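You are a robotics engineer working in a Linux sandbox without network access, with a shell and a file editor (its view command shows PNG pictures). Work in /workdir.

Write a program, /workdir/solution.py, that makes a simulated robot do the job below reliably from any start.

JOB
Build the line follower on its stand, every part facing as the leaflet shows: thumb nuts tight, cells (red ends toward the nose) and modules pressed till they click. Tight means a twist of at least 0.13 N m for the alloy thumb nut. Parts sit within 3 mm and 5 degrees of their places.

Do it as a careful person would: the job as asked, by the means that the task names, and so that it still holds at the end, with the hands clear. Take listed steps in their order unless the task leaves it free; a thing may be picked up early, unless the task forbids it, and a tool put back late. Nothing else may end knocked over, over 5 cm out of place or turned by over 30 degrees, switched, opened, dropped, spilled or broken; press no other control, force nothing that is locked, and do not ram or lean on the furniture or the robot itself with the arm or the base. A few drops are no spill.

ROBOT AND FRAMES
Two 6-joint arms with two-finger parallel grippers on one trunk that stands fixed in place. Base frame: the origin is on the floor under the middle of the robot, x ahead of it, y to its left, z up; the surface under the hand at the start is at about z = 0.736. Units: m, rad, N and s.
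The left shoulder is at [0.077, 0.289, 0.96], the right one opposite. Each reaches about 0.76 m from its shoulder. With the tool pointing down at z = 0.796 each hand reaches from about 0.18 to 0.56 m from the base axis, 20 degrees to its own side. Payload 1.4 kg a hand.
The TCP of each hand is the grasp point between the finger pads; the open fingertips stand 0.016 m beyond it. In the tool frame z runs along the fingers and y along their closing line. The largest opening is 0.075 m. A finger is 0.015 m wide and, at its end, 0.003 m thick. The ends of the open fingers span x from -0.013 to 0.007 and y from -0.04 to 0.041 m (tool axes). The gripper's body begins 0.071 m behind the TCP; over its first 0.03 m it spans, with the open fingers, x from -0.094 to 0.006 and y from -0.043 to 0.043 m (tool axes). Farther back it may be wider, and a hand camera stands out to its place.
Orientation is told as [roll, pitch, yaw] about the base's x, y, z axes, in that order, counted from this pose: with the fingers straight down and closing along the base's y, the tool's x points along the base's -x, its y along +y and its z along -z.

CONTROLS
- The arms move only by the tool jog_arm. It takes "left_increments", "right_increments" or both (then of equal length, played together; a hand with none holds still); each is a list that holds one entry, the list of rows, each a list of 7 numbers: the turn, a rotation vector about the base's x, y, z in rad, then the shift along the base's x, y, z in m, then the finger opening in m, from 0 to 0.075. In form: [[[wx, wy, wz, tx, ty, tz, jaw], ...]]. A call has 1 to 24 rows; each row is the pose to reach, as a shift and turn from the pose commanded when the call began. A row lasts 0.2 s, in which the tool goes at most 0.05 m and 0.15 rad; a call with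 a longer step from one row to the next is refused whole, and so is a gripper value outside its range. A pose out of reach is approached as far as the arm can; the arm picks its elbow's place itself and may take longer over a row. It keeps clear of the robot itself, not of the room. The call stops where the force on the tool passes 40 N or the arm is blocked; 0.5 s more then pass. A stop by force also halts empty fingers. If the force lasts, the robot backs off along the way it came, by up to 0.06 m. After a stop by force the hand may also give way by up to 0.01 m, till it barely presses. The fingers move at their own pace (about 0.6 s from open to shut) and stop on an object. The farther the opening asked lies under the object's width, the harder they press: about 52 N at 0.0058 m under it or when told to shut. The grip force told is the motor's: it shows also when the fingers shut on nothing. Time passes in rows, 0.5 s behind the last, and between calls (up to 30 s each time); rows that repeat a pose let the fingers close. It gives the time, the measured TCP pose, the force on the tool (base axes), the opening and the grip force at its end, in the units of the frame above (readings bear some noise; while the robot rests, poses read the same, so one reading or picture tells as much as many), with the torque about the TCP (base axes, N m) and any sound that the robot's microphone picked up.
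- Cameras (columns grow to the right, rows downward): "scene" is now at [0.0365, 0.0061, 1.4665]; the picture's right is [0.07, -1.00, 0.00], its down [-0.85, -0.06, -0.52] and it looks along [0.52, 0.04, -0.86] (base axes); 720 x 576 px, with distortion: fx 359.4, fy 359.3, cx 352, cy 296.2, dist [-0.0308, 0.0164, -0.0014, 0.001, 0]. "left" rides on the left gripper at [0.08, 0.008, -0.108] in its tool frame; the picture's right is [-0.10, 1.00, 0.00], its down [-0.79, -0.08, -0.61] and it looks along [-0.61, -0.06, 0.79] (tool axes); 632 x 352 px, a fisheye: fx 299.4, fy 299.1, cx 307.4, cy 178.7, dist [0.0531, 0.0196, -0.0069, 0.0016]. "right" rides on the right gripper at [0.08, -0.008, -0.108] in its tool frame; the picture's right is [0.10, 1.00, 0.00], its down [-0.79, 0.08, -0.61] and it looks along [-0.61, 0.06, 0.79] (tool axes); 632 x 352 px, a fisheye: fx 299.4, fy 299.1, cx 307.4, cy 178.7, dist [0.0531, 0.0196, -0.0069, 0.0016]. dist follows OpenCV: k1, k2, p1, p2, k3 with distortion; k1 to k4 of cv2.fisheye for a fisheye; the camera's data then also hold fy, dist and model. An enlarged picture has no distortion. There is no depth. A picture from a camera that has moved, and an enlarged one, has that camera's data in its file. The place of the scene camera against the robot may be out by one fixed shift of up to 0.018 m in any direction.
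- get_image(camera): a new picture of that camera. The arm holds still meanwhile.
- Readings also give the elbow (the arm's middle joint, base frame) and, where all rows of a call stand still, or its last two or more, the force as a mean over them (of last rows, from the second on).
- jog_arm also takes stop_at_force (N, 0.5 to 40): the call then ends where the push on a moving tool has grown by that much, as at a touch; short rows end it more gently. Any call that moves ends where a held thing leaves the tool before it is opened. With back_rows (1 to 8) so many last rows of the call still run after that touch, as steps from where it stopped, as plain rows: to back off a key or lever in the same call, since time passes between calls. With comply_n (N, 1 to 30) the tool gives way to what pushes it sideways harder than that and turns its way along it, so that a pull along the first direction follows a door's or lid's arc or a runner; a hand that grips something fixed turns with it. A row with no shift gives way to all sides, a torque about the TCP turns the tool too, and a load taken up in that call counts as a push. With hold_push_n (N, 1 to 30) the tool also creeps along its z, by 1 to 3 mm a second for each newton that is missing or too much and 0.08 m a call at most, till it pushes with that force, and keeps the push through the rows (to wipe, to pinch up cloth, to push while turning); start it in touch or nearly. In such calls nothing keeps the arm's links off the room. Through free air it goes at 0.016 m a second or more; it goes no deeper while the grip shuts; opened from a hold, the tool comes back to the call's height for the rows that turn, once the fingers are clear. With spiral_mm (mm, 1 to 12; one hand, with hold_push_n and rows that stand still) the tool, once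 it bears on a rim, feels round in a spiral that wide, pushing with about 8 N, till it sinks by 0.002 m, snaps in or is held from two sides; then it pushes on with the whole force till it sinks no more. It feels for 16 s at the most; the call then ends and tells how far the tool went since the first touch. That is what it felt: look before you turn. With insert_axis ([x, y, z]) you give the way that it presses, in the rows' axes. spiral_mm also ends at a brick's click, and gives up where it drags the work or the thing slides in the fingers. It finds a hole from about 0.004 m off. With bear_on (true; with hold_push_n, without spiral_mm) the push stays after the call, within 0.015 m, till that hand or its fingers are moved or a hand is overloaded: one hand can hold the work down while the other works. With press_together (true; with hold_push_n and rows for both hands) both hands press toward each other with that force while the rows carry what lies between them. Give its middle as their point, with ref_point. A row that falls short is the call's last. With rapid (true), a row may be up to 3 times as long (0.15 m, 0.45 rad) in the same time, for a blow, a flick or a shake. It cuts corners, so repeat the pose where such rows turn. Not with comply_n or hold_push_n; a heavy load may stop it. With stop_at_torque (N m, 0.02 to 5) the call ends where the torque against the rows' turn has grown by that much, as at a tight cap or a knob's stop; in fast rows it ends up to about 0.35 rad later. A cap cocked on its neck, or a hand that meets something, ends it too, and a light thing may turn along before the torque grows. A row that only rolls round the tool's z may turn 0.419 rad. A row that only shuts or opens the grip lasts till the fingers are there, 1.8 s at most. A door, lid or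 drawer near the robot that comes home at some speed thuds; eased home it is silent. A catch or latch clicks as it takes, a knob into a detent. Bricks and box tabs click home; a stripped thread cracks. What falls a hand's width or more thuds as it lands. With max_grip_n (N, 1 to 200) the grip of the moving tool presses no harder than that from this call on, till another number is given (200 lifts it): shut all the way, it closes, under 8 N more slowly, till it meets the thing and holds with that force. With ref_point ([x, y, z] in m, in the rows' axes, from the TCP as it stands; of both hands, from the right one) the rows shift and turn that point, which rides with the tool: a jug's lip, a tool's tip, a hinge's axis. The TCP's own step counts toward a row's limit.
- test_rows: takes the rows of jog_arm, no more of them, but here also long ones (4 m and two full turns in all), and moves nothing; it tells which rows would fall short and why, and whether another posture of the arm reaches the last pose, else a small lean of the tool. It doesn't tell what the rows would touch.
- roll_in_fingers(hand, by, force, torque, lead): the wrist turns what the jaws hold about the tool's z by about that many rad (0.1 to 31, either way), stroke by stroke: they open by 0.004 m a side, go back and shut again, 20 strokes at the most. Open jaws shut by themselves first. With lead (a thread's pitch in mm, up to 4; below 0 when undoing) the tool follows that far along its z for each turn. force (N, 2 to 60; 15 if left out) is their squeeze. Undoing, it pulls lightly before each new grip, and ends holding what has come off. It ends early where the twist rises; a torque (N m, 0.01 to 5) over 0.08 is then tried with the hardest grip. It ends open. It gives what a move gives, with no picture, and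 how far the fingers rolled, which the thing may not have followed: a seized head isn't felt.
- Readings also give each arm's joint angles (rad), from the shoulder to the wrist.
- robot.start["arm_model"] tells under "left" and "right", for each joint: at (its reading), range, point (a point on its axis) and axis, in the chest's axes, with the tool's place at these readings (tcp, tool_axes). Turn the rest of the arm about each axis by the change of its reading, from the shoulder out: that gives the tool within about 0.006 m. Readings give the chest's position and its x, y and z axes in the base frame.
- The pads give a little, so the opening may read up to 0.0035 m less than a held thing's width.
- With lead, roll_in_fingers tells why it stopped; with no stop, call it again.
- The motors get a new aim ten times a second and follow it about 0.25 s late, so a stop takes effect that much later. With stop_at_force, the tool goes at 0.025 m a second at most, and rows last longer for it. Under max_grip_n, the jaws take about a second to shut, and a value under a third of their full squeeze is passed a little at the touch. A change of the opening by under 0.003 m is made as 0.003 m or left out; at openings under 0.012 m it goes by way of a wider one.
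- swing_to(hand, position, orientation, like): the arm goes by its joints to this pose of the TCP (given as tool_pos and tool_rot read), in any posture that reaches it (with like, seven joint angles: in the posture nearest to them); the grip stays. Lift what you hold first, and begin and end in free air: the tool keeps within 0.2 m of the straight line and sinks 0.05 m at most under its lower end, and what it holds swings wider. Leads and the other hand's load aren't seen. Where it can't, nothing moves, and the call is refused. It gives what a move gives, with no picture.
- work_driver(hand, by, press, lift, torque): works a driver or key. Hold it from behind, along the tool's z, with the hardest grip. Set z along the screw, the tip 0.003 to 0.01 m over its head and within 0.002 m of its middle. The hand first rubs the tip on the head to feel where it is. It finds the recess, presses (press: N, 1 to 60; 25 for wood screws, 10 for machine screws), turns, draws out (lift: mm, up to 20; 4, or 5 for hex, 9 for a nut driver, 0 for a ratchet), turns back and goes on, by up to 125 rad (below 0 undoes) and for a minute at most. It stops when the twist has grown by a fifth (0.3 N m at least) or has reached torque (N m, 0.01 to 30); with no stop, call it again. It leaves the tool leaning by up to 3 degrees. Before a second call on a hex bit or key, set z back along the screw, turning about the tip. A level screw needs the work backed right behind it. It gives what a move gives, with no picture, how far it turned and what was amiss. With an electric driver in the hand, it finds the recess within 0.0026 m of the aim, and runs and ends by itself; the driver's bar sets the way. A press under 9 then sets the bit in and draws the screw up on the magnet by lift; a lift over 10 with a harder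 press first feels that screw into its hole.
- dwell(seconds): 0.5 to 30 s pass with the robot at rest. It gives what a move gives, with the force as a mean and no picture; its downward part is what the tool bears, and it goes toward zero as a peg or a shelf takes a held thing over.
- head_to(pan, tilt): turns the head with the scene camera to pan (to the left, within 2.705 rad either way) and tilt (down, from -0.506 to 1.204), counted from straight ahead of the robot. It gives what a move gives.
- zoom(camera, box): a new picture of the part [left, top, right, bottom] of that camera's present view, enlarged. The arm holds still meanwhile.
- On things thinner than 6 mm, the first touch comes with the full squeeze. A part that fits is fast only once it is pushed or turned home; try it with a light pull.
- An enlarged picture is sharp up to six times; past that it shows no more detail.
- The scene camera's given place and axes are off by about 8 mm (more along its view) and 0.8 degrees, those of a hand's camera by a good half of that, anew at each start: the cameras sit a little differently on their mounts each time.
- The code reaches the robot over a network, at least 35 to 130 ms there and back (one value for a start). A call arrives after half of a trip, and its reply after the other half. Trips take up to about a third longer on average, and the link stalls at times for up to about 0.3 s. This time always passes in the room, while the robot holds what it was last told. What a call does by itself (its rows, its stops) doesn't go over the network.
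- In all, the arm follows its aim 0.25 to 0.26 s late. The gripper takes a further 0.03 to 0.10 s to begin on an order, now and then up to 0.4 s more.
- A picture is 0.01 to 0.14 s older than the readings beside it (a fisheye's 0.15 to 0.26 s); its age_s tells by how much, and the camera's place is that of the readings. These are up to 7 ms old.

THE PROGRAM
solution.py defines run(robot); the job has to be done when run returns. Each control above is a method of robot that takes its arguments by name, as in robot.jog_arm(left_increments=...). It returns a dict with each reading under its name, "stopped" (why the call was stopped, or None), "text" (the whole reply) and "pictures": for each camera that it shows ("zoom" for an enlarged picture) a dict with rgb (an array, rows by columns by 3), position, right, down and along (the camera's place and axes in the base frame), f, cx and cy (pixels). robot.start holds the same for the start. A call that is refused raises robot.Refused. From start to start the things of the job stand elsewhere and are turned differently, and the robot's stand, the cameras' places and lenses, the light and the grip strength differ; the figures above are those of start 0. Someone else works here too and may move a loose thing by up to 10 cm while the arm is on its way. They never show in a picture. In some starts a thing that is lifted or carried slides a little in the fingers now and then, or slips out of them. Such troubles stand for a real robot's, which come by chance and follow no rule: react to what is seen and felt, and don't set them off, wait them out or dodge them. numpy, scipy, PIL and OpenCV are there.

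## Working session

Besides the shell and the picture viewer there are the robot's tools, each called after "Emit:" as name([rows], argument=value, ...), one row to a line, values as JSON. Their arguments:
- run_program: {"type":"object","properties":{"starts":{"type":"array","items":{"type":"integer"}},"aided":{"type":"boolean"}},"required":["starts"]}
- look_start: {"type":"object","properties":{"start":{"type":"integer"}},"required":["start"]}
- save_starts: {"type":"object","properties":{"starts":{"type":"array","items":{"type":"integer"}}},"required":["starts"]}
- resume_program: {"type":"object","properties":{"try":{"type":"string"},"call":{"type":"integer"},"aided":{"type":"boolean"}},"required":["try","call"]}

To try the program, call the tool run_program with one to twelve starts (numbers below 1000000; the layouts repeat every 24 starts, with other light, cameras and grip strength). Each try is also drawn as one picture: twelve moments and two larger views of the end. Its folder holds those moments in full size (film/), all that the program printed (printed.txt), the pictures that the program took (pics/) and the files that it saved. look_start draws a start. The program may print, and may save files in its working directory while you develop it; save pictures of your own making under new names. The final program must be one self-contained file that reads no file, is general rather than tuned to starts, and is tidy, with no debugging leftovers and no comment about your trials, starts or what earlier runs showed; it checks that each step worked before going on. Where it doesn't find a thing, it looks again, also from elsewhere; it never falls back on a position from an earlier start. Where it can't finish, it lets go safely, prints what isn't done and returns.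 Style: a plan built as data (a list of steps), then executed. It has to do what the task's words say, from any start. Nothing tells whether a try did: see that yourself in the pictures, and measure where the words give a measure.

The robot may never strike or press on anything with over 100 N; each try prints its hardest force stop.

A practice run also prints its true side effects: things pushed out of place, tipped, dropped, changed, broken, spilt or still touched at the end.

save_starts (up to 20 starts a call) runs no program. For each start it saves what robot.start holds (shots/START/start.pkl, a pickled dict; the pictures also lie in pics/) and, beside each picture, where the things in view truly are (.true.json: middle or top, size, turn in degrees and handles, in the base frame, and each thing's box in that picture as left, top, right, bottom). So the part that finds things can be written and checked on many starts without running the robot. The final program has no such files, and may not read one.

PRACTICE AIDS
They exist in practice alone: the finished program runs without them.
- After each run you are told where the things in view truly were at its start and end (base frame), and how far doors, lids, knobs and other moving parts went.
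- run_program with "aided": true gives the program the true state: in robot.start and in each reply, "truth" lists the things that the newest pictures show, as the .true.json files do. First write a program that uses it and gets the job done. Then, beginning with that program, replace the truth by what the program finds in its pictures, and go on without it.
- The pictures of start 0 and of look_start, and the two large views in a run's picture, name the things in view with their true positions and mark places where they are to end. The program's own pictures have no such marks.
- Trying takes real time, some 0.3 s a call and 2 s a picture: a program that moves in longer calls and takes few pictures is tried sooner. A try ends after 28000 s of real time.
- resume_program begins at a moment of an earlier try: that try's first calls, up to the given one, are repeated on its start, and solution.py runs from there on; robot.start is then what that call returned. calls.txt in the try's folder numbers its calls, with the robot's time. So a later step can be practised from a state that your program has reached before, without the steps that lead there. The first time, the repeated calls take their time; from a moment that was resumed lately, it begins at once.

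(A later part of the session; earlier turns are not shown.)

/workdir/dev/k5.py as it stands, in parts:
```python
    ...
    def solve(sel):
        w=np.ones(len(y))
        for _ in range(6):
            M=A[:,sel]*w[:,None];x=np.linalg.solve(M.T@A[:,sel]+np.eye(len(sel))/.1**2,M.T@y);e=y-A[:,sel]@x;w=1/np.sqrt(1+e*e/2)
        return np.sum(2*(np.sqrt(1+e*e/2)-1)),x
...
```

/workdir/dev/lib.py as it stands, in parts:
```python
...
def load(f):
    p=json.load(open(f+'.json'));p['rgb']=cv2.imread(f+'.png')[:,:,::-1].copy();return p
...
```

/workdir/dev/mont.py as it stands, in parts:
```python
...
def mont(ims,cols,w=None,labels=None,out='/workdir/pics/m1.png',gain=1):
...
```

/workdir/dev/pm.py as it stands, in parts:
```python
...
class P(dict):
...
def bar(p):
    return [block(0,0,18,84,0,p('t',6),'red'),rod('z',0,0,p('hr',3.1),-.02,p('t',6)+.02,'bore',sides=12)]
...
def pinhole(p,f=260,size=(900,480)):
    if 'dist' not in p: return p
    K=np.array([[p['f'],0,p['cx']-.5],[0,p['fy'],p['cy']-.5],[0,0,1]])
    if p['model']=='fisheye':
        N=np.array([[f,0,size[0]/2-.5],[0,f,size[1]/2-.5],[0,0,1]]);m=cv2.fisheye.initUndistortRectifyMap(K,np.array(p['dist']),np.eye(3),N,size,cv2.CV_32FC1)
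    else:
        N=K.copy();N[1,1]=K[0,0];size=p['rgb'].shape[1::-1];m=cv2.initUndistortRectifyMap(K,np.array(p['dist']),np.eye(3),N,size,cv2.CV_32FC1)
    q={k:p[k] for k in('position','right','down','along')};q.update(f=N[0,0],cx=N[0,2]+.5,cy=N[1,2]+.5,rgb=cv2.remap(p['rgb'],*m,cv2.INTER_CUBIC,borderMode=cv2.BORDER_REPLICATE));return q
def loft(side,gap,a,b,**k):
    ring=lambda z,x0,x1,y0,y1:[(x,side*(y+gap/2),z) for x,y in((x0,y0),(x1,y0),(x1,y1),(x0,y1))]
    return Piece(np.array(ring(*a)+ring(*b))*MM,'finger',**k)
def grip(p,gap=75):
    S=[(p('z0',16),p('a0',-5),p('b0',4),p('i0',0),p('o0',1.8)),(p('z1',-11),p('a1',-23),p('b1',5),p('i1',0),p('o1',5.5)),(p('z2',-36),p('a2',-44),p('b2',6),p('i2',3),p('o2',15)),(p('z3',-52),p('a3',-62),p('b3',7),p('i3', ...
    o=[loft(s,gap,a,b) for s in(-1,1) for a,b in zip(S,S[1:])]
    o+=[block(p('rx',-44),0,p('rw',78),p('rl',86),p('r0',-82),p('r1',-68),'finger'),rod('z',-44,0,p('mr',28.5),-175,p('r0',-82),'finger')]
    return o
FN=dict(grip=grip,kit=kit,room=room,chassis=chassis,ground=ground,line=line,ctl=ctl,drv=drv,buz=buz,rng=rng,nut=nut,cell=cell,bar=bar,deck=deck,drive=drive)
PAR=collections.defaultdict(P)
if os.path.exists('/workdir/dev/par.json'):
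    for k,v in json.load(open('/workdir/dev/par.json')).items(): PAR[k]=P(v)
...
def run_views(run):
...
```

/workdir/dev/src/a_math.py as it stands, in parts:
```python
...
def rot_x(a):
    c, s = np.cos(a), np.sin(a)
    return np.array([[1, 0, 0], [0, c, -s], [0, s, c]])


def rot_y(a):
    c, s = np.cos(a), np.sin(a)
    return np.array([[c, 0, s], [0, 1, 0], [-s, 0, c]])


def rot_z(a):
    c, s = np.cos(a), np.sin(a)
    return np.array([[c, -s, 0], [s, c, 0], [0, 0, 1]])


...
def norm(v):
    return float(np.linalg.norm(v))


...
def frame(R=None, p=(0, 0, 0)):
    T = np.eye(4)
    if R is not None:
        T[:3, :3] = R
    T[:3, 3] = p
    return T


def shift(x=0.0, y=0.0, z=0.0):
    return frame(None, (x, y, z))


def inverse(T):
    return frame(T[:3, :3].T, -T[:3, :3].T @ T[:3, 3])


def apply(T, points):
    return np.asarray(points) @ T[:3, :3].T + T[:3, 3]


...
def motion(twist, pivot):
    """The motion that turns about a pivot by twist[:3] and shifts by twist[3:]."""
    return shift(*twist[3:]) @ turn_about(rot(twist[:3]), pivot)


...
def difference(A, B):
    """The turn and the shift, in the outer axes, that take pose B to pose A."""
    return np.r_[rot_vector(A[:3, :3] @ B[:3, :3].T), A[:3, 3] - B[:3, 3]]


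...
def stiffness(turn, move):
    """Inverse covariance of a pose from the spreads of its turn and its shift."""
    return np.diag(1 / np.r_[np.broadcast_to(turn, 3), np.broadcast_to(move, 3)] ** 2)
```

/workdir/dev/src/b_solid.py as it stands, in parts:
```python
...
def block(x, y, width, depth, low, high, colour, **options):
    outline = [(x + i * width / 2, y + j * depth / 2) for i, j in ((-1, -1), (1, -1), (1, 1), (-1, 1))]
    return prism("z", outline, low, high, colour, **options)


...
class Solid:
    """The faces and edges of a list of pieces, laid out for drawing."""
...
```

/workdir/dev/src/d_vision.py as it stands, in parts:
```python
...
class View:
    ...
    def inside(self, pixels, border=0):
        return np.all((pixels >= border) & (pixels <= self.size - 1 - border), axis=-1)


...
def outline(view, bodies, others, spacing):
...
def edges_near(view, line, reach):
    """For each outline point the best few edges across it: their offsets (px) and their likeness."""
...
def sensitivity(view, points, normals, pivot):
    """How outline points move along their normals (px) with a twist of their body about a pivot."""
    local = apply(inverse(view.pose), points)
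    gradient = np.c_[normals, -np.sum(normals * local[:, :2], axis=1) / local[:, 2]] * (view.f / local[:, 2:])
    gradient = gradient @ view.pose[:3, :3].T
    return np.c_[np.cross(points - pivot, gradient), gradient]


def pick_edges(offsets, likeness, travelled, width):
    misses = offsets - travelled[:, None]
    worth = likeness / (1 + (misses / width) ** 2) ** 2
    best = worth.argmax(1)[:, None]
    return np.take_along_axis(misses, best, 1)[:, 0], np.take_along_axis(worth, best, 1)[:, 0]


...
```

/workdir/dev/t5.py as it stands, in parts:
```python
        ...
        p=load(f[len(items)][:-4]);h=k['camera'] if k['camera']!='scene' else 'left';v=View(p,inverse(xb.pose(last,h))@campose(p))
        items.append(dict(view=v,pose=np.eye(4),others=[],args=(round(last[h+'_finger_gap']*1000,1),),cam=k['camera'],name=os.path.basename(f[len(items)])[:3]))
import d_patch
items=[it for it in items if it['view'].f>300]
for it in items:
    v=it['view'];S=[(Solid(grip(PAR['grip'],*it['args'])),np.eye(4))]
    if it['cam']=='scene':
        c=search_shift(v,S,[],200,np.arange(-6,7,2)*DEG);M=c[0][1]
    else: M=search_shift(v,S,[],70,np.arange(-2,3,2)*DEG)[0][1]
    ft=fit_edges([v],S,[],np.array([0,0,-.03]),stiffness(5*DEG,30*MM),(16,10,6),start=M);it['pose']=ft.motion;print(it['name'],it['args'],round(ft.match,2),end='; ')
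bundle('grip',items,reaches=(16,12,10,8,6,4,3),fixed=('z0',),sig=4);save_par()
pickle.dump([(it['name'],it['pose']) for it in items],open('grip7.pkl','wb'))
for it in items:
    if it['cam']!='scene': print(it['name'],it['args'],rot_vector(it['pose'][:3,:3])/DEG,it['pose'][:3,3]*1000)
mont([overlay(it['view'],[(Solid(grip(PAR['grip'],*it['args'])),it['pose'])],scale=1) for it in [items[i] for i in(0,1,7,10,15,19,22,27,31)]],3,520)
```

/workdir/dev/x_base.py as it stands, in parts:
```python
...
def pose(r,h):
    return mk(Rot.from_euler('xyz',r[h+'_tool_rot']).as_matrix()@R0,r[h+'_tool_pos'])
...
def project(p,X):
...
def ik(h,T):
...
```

View /workdir/pics/m1.png

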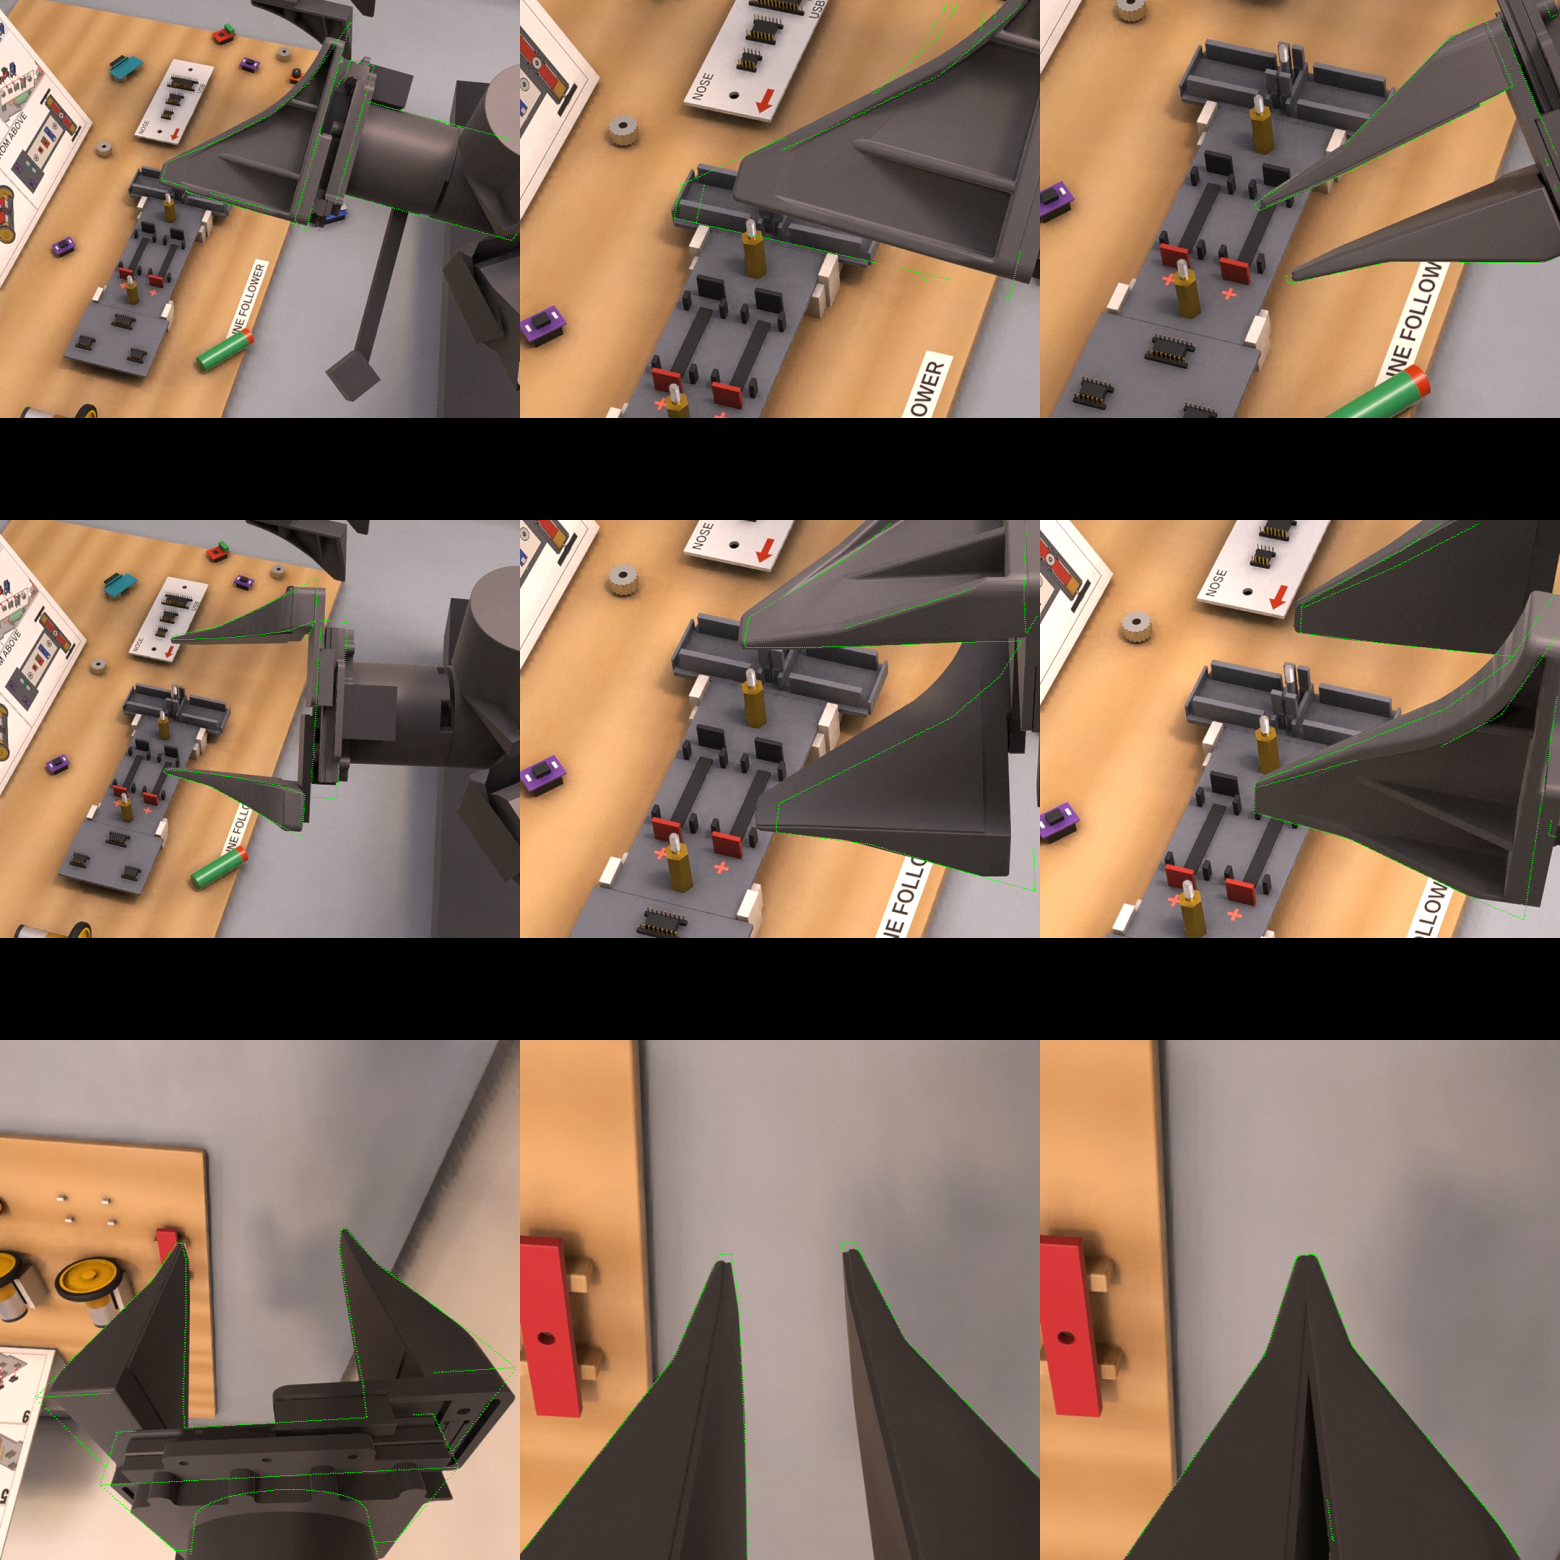

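```bash
cd /workdir/dev; cat > ba.py <<'E'
from pm import *
def bundle(key,items,reaches=(8,6,4,3,3),fixed=(),sig=2.0,pose_prior=None,spacing=4,verbose=True):
    """items: list of dict(view,pose,others[,args,group,prior]); refines PAR[key] and each body pose (shared within a group)"""
    p=PAR[key];fn=FN[key];fn(p);names=[k for k in p if k not in fixed];start=np.array([p[k] for k in names]);n=len(names)
    G={}
    for i,it in enumerate(items):
        g=G.setdefault(it.get('group',('own',i)),dict(pose=it['pose'],pose0=it['pose'].copy(),i=len(G),prior=it.get('prior',stiffness(5*DEG,20*MM) if pose_prior is None else pose_prior)));it['g']=g
    mid=Solid(fn(p)).middle
    for reach in reaches:
        cache={}
        def model(args):
            if args not in cache:
                S=Solid(fn(p,*args));D=[]
                for k in names:
                    q=P(p);q[k]+=.01;D.append((Solid(fn(q,*args)).corners-S.corners)/.01)
                cache[args]=S,np.array(D).reshape(n,len(S.corners),3)
            return cache[args]
        obs=[]
        for it in items:
            S,D=model(it.get('args',()));T=it['g']['pose']
            v=it['view'];ln=outline(v,[(S,T)],it['others'],spacing)
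            if len(ln.points)<5: continue
            off,like=edges_near(v,ln,reach);piv=apply(T,mid)
            Jp=sensitivity(v,ln.points,ln.normals,piv)
            dX=D[:,ln.ends[:,0]]*(1-ln.shares)[None,:,None]+D[:,ln.ends[:,1]]*ln.shares[None,:,None]
            Jm=np.einsum('knc,nc->nk',dX@T[:3,:3].T,Jp[:,3:])
            obs.append((ln,off,like,Jp,Jm,it['g']['i'],it))
        x=np.zeros(n+6*len(G))
        for width in np.geomspace(.7*reach,max(.2*reach,.8),6):
            H=np.zeros((len(x),len(x)));g=np.zeros(len(x));cur=np.array([p[k] for k in names])
            H[:n,:n]=np.eye(n)/sig**2;g[:n]=-(cur+x[:n]-start)/sig**2;res=[]
            for gr in G.values():
                s=slice(n+6*gr['i'],n+6*gr['i']+6);H[s,s]+=gr['prior'];g[s]-=gr['prior']@(x[s]+difference(gr['pose'],gr['pose0']))
            for ln,off,like,Jp,Jm,i,it in obs:
                J=np.c_[Jm,Jp];idx=np.r_[:n,n+6*i:n+6*i+6]
                m,w=pick_edges(off,like,J@x[idx],width);w=w*ln.weights/max(width,1)**2
                H[np.ix_(idx,idx)]+=J.T@(J*w[:,None]);g[idx]+=J.T@(w*m);res.append((w@m**2,w.sum(),ln.weights.sum()));it['match']=w.sum()/ln.weights.sum()
            x+=np.linalg.solve(H,g)
        for k,d in zip(names,x): p[k]+=d
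        for gr in G.values(): gr['pose']=motion(x[n+6*gr['i']:n+6*gr['i']+6],apply(gr['pose'],mid))@gr['pose']
    for it in items: it['pose']=it['g']['pose']
    r=np.sum(res,0);sd=np.sqrt(np.diag(np.linalg.inv(H)))[:n]
    if verbose: print(key,'rms %.2f px, match %.2f'%(np.sqrt(r[0]/r[1]),r[1]/r[2]),' '.join('%s=%.2f%s'%(k,p[k],'?' if s>.15 else '') for k,s in zip(names,sd)))
E
python3 - <<'E'
s=open('pm.py').read()
a=s.index('def grip');b=s.index('FN=dict')
s=s[:a]+'''def grip(p,gap=75):
    S=[(p('z0',16),p('a0',-4),p('b0',3),p('i0',-.3),p('o0',1.5)),(p('zt',14.5),p('at',-6),p('bt',4.3),p('it',-.3),p('ot',2)),(p('z1',-11.7),p('a1',-26),p('b1',4.5),p('i1',0),p('o1',6.5)),(p('z2',-34),p('a2',-44),p('b2',5),p('i2',1.5),p('o2',16)),(p('z3',-48),p('a3',-62),p('b3',5),p('i3',2.5),p('o3',22)),(p('z5',-55),p('a5',-88),p('b5',5.5),p('i5',4),p('o5',25)),(p('z4',-62),p('a4',-92),p('b4',5.5),p('i4',4.5),p('o4',25))]
    o=[loft(s,gap,a,b) for s in(-1,1) for a,b in zip(S,S[1:])]
    o+=[block(p('rx',-44),0,p('rw',78),p('rl',86),p('r0',-80),p('r1',-66),'finger'),rod('z',-44,0,p('mr',28.5),-125,p('r0',-80),'finger')]
    o+=[block(-44,0,20,20,-175,-124,'finger',edges=False)]
    return o
'''+s[b:]
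open('pm.py','w').write(s)
import json;j=json.load(open('par.json'));j.pop('grip');json.dump(j,open('par.json','w'))
s=open('t5.py').read()
a=s.index('import d_patch');b=s.index("bundle(")
s=s[:a]+'''items=[it for it in items if it['view'].f>300]
old=dict(pickle.load(open('grip7.pkl','rb')))
first={'005':'005 006 008 009','012':'012 013 015 016 018 019','023':'023 024 026 027','030':'030 031','033':'033 034','038':'038 039','042':'042 043'}
for it in items:
    if it['cam']=='scene':
        g=[k for k,v in first.items() if it['name'] in v][0];it['group']=g;it['pose']=old[g]
    else: it['group']=it['cam'];it['pose']=shift(.003,.005*(it['cam']=='left'),-.003);it['prior']=stiffness(.5*DEG,10*MM)
'''+s[b:].replace("pickle.dump([(it['name'],it['pose']) for it in items],open('grip7.pkl','wb'))","pickle.dump([(it['name'],it['pose']) for it in items],open('grip7b.pkl','wb'))").replace("if it['cam']!='scene':","if it['name'] in('047','066'):").replace("reaches=(16,12,10,8,6,4,3),fixed=('z0',),sig=4","reaches=(24,20,16,14,12,10,8,6,5,4,3),fixed=('z0',),sig=3")
s+="print([(it['name'],round(it['match'],2)) for it in items])\n"
open('t5.py','w').write(s)
E
python3 t5.py
```

```text
grip rms 0.36 px, match 0.29 a0=-4.85? b0=3.80? i0=0.23? o0=2.45? zt=14.03 at=-6.60? bt=6.45? it=-0.07 ot=2.81 z1=-12.29 a1=-28.31? b1=5.87? i1=0.60 o1=7.77 z2=-29.22? a2=-43.03? b2=5.85? i2=1.74 o2=14.80 z3=-45.62? a3=-61.65? b3=5.63? i3=2.28 o3=21.83 z5=-51.00? a5=-81.77? b5=5.83? i5=2.57 o5=23.79 z4=-63.31 a4=-92.03? b4=6.10? i4=4.88 o4=24.63 rx=-46.90 rw=78.28? rl=92.26 r0=-81.65 r1=-68.48 mr=27.94
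047 (75.0,) [-0.1551  0.3193 -0.2721] [-1.8435  4.8685  3.5795]
066 (75.0,) [-0.2314 -0.1107 -0.1904] [ 1.0014  0.3633 -4.8947]
[('005', np.float64(0.22)), ('006', np.float64(0.15)), ('008', np.float64(0.23)), ('009', np.float64(0.12)), ('012', np.float64(0.17)), ('013', np.float64(0.18)), ('015', np.float64(0.21)), ('016', np.float64(0.22)), ('018', np.float64(0.06)), ('019', np.float64(0.07)), ('023', np.float64(0.24)), ('024', np.float64(0.29)), ('026', np.float64(0.16)), ('027', np.float64(0.18)), ('030', np.float64(0.27)), ('031', np.float64(0.3)), ('033', np.float64(0.27)), ('034', np.float64(0.34)), ('038', np.float64(0.17)), ('039', np.float64(0.28)), ('042', np.float64(0.17)), ('043', np.float64(0.17)), ('047', np.float64(0.39)), ('048', np.float64(0.51)), ('050', np.float64(0.43)), ('051', np.float64(0.51)), ('054', np.float64(0.37)), ('055', np.float64(0.67)), ('057', np.float64(0.35)), ('058', np.float64(0.67)), ('060', np.float64(0.13)), ('061', np.float64(0.02)), ('066', np.float64(0.38)), ('067', np.float64(0.49)), ('070', np.float64(0.37)), ('071', np.float64(0.39)), ('073', np.float64(0.4)), ('074', np.float64(0.55)), ('076', np.float64(0.36)), ('077', np.float64(0.51)), ('080', np.float64(0.17)), ('081', np.float64(0.02))]
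```

View /workdir/pics/m1.png

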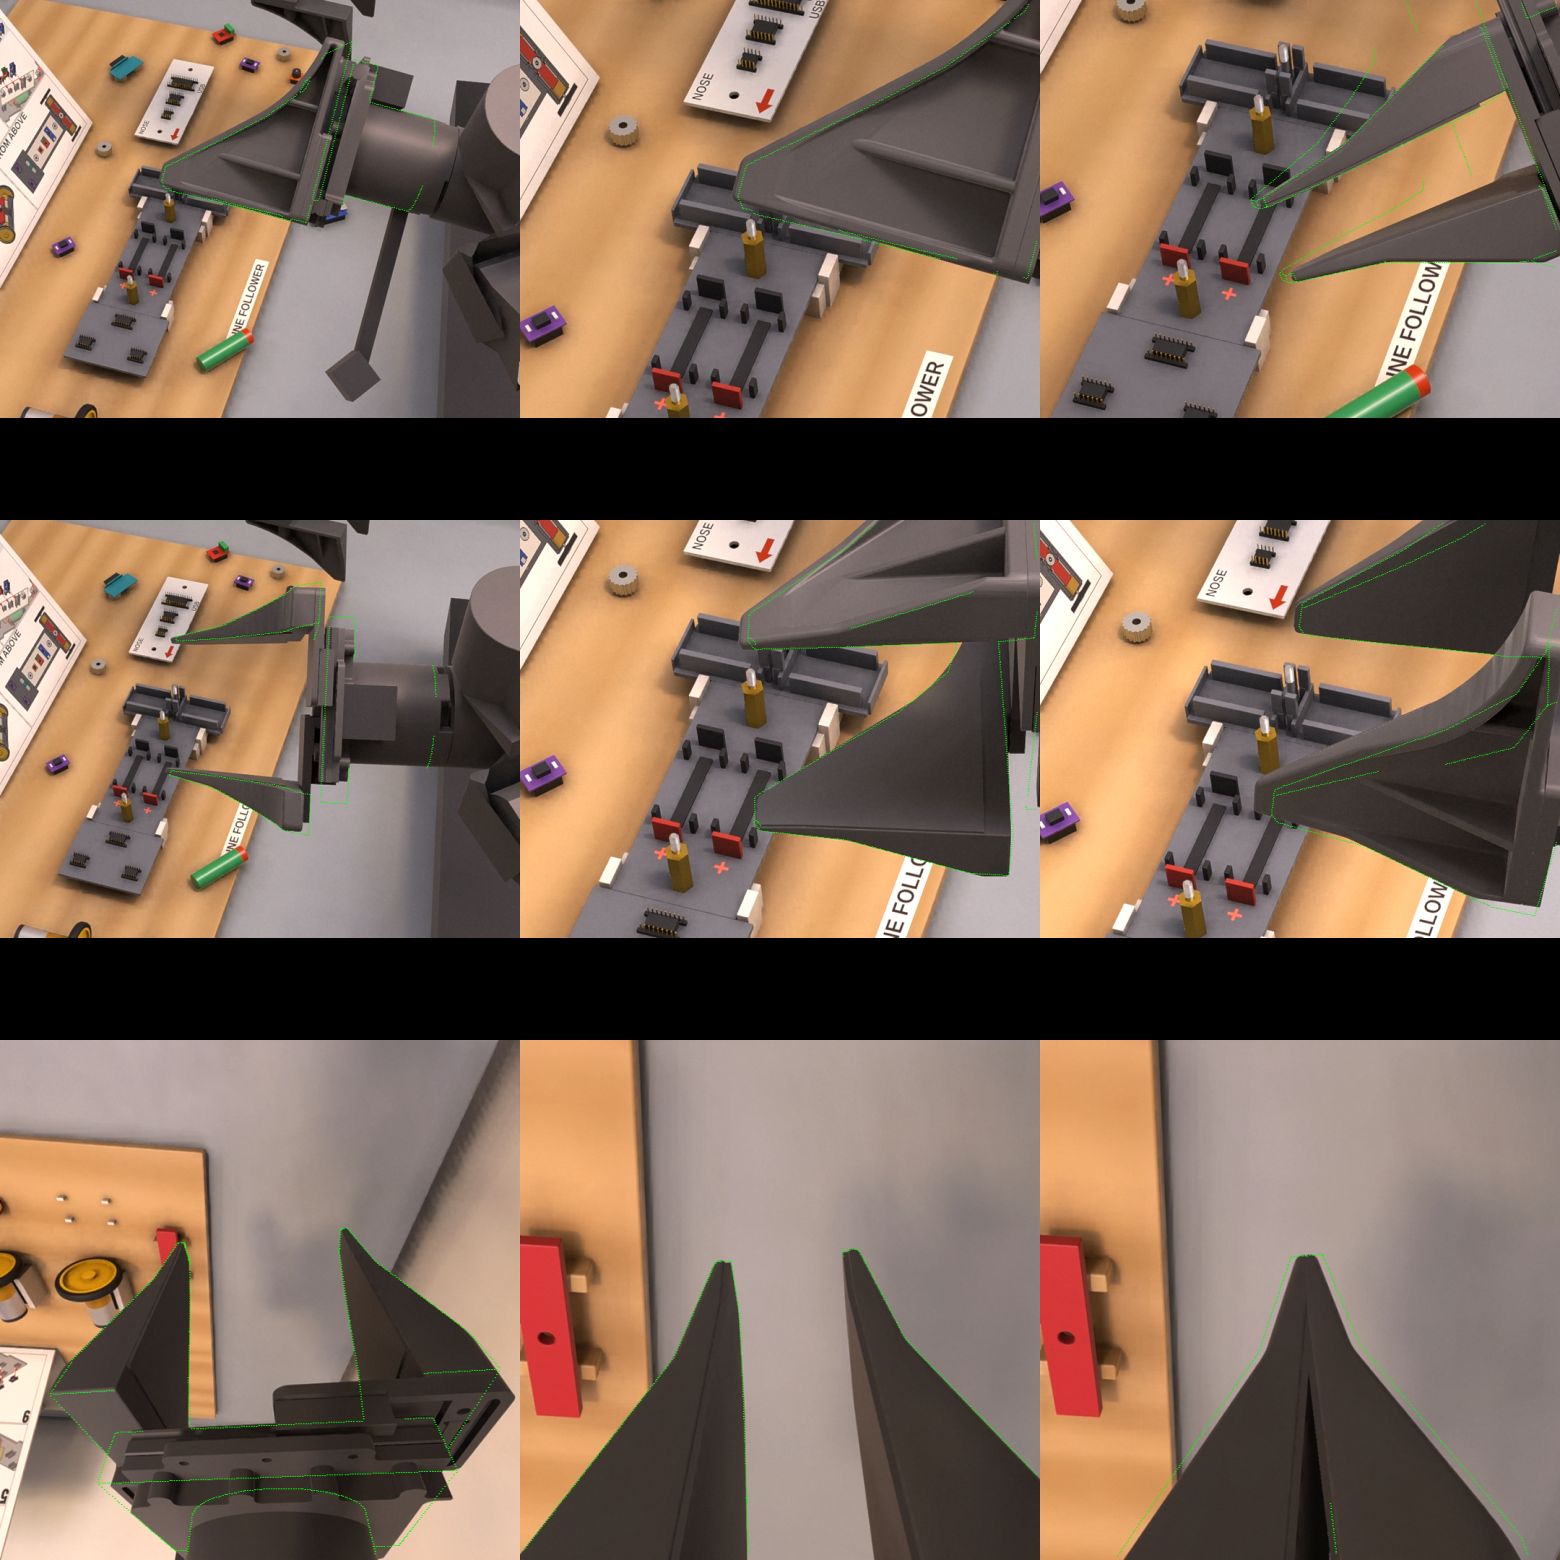

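```bash
cd /workdir/dev; python3 - <<'E'
import json;j=json.load(open('par.json'));j.pop('grip');json.dump(j,open('par.json','w'))
s=open('t5.py').read()
s=s.replace("args=(round(last[h+'_finger_gap']*1000,1),)","args=(round(last[h+'_finger_gap']*1000,1) or -1.9,)")
s=s.replace("it['pose']=old[g]","it['pose']=old[g if g!='012' else '016'];it['prior']=stiffness(.5*DEG,10*MM)")
s=s.replace("(24,20,16,14,12,10,8,6,5,4,3)","(16,14,12,10,8,6,5,4,3)").replace("[items[i] for i in(0,1,7,10,15,19,22,27,31)]],3,520)","[items[i] for i in(0,4,7,16,15,19)]],3,520)")
open('t5.py','w').write(s)
E
python3 t5.py | cut -c1-700 | head -3
```

```text
grip rms 0.37 px, match 0.31 a0=-3.98? b0=1.33? i0=1.06? o0=2.37? zt=14.77 at=-6.03? bt=6.21? it=-0.06 ot=2.75 z1=-12.05 a1=-27.90? b1=6.16? i1=0.45 o1=7.56 z2=-26.30? a2=-39.88? b2=6.38 i2=1.48 o2=13.35 z3=-47.71? a3=-62.65? b3=6.60? i3=2.78 o3=22.12 z5=-53.79 a5=-85.87? b5=6.56? i5=3.75 o5=24.80 z4=-62.83 a4=-93.62? b4=6.56? i4=5.06 o4=24.62 rx=-45.70 rw=80.28? rl=90.88 r0=-81.63 r1=-68.73 mr=27.99
047 (75.0,) [-0.1733  0.5918 -0.2997] [-1.6155  4.8625  2.8873]
066 (75.0,) [-0.2452  0.1331 -0.18  ] [ 1.1959  0.3433 -5.4996]
```

View /workdir/pics/m1.png

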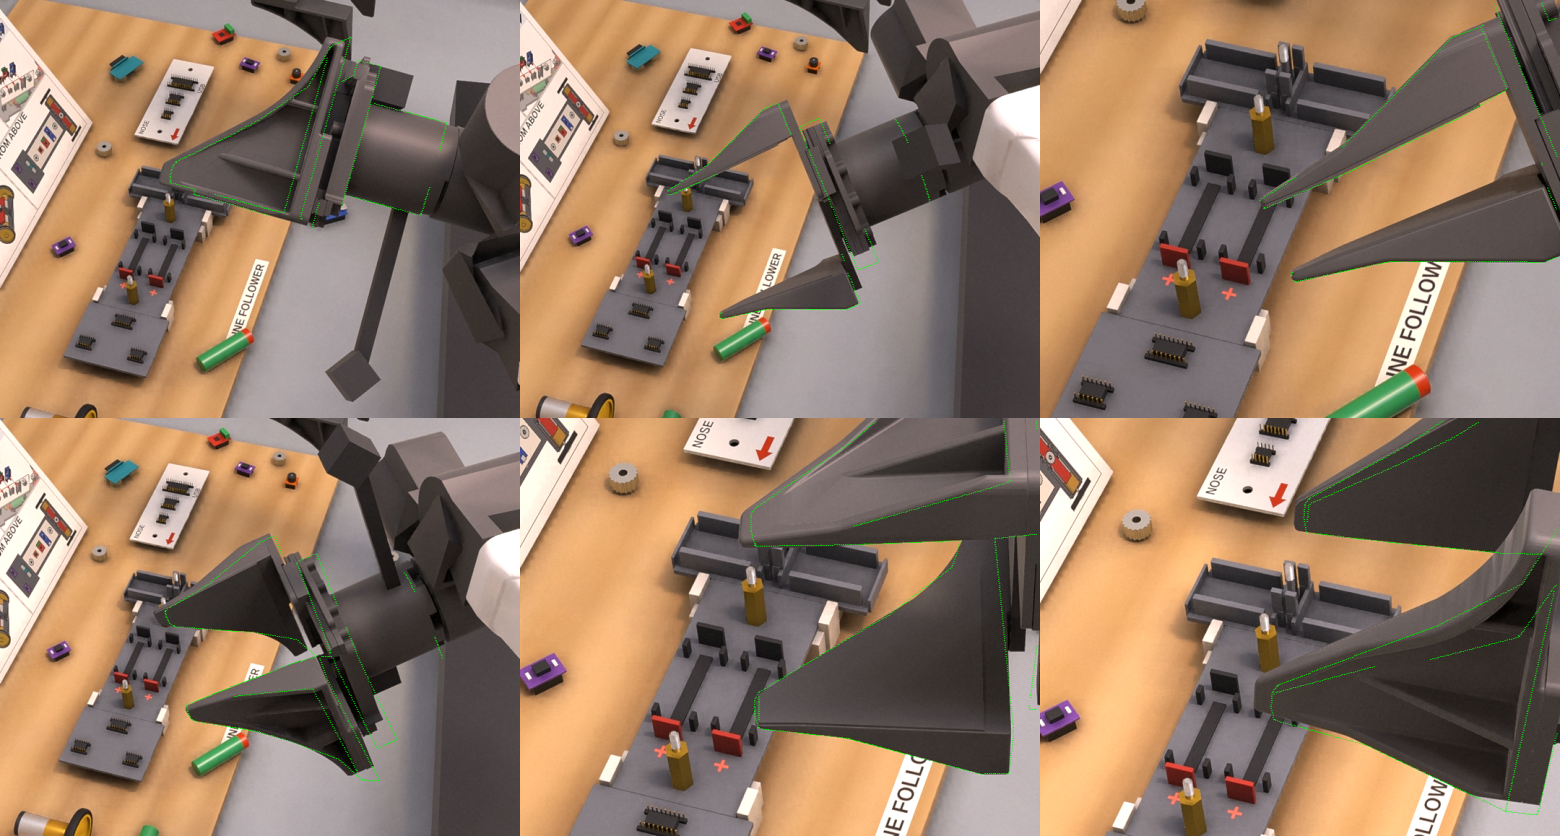

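```bash
cd /workdir/dev
cat > r1.py <<'E'
from pm import *
import x_base as xb
def truth(s):
    T={}
    for c in('scene','left','right'):
        t=json.load(open(f'../shots/{s}/pics/000_{c}.true.json'));t=t if isinstance(t,list) else t.get('things',t)
        for x in t: T[(x['name'],tuple(x.get('centre',x.get('middle'))))]=x
    return list(T.values())
def board(s):
    t=truth(s);dk=[x for x in t if x['name']=='upper deck'][0];bar=[x for x in t if x['name']=='clamp bar'][0]
    a=np.array(dk['centre']);v=a-bar['centre'];R=rot_z(np.arctan2(v[1],v[0])-np.radians(7.28));return frame(R,a-R@[.2712,.065,.0165])
if __name__=='__main__':
  for s in range(24):
    try: B=board(s)
    except IndexError: print(s,'?');continue
    Bi=inverse(B);out=[]
    for p in([.2712,.065,.022],[.012,0,.064],[-.078,0,.055]):
      for h in('left','right'):
        best=None
        for ro in range(0,46,3):
            for ph in sorted(range(-40,46,5),key=abs):
                for sg in(1,-1):
                    T=B@frame(rot_x(ro*DEG)@rot_y(ph*DEG)@rot_z((sg<0)*np.pi)@xb.R0,p);a=xb.ik(h,T)
                    if a is not None and a[2]>-1.15 and best is None: best=(ro,ph)
            if best: break
        out.append(best)
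    print(s,'L base',np.round(apply(Bi,[.06,.3,0])[:2],2),'R',np.round(apply(Bi,[.06,-.3,0])[:2],2),'deck pick',out[0:2],'place',out[2:4],'rng',out[4:])
E
python3 r1.py
```

```text
0 L base [-0.31 -0.37] R [ 0.28 -0.52] deck pick [None, (12, -5)] place [(0, 0), (0, 25)] rng [(0, 0), (6, 30)]
1 L base [-0.4  -0.46] R [ 0.19 -0.41] deck pick [None, (0, 0)] place [(6, -40), (0, 0)] rng [(0, -25), (0, 0)]
2 L base [-0.4  -0.49] R [ 0.19 -0.4 ] deck pick [None, (0, 0)] place [(12, -40), (0, 0)] rng [(0, -20), (0, 0)]
3 L base [-0.36 -0.55] R [ 0.24 -0.45] deck pick [None, (0, 0)] place [(15, -40), (0, 0)] rng [(9, -30), (0, 20)]
4 L base [-0.25 -0.43] R [ 0.34 -0.5 ] deck pick [(45, -40), (9, 0)] place [(0, 0), (0, 30)] rng [(0, 0), (15, 45)]
5 L base [-0.25 -0.44] R [ 0.35 -0.47] deck pick [None, (0, 5)] place [(0, 0), (0, 35)] rng [(0, 0), (3, 45)]
6 L base [-0.26 -0.45] R [ 0.34 -0.5 ] deck pick [None, (9, 20)] place [(0, 0), (0, 30)] rng [(0, 0), (15, 45)]
7 L base [-0.32 -0.39] R [ 0.27 -0.53] deck pick [None, (15, 0)] place [(0, -5), (0, 35)] rng [(0, 0), (3, 45)]
8 L base [-0.24 -0.44] R [ 0.35 -0.5 ] deck pick [(45, -40), (9, 0)] place [(0, 0), (0, 30)] rng [(0, 0), (15, 45)]
9 L base [-0.34 -0.46] R [ 0.26 -0.46] deck pick [None, (0, 0)] place [(0, -35), (0, 0)] rng [(0, 0), (0, 30)]
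10 L base [-0.37 -0.38] R [ 0.22 -0.49] deck pick [None, (6, 0)] place [(0, -20), (0, 0)] rng [(0, 0), (0, 15)]
11 L base [-0.21 -0.56] R [ 0.38 -0.44] deck pick [None, (0, 0)] place [(9, -25), (0, 30)] rng [(9, 0), (3, 45)]
12 L base [-0.21 -0.41] R [ 0.39 -0.49] deck pick [(21, -40), (6, 40)] place [(0, 0), (6, 45)] rng [(0, 0), (21, 45)]
13 L base [-0.3  -0.56] R [ 0.29 -0.44] deck pick [None, (0, 0)] place [(12, -40), (0, 5)] rng [(9, -25), (0, 30)]
14 L base [-0.34 -0.45] R [ 0.26 -0.43] deck pick [None, (0, 0)] place [(0, -30), (0, 0)] rng [(0, 0), (0, 20)]
15 L base [-0.21 -0.44] R [ 0.38 -0.56] deck pick [(33, -40), (24, 25)] place [(0, 0), (21, 40)] rng [(0, 0), (42, 30)]
16 L base [-0.22 -0.53] R [ 0.37 -0.4 ] deck pick [None, (0, 0)] place [(0, -35), (0, 15)] rng [(0, -20), (0, 35)]
17 L base [-0.33 -0.51] R [ 0.27 -0.43] deck pick [None, (0, 0)] place [(0, -35), (0, 0)] rng [(0, -15), (0, 25)]
18 L base [-0.21 -0.42] R [ 0.38 -0.54] deck pick [(27, -40), (18, 0)] place [(0, 0), (12, 35)] rng [(0, 0), (33, 45)]
19 L base [-0.21 -0.4 ] R [ 0.39 -0.49] deck pick [(21, -40), (6, 0)] place [(0, 0), (3, 45)] rng [(0, 0), (18, 45)]
20 L base [-0.29 -0.41] R [ 0.3  -0.51] deck pick [None, (12, 0)] place [(0, -5), (0, 30)] rng [(0, 0), (9, 45)]
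21 L base [-0.22 -0.41] R [ 0.37 -0.53] deck pick [(24, -40), (18, 0)] place [(0, 0), (9, 35)] rng [(0, 0), (30, 45)]
22 L base [-0.35 -0.43] R [ 0.25 -0.5 ] deck pick [None, (9, 0)] place [(0, -25), (0, 10)] rng [(0, -5), (0, 25)]
23 L base [-0.22 -0.44] R [ 0.38 -0.45] deck pick [(36, -40), (0, 0)] place [(0, 0), (0, 35)] rng [(0, 0), (6, 45)]
```

```bash
cd /workdir/dev; cat > t6.py <<'E'
from pm import *
import x_base as xb
L,B,V=run_views('006_start9');W=pickle.load(open('poses9w.pkl','rb'))
tr=L[0][2]['truth'];ims=[];lab=[]
for name,n in(('range sensor',4),('alloy thumb nut',4),('upper deck',4)):
    t=[x for x in tr if x['name']==name][0];X=apply(inverse(B),t['centre']);print(t,X)
    c=[]
    for v in V:
        v.pose=W[v.name][0];u=v.project(X[None])[0]
        if v.inside(u,60): c.append((np.linalg.norm(u-316),v,u))
    for _,v,u in sorted(c,key=lambda x:x[0])[:n]:
        r=int(v.f*(.035 if name[0]=='r' else .018 if name[0]=='a' else .06)/np.linalg.norm(v.pose[:3,3]-X))
        ims.append(cv2.getRectSubPix(v.rgb[:,:,::-1].copy(),(2*r,2*r),tuple(map(float,u))));lab.append(v.name)
mont(ims,4,380,lab,gain=1.4)
E
python3 t6.py
```

```text
{'name': 'range sensor', 'centre': [0.382, -0.301, 0.764], 'size': [0.016, 0.045, 0.031], 'yaw': -180.0, 'tilt': 112, 'foot_top_z': [0.744, 0.784]} [ 0.2583 -0.1379  0.0055]
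{'name': 'alloy thumb nut', 'centre': [0.562, -0.2, 0.765], 'size': [0.018, 0.018, 0.012], 'yaw': 126.0, 'tilt': 0, 'foot_top_z': [0.759, 0.771]} [0.159  0.043  0.0065]
{'name': 'upper deck', 'centre': [0.584, -0.312, 0.775], 'size': [0.148, 0.058, 0.009], 'yaw': -90.0, 'tilt': 0, 'foot_top_z': [0.771, 0.78]} [0.2712 0.064  0.0165]
```

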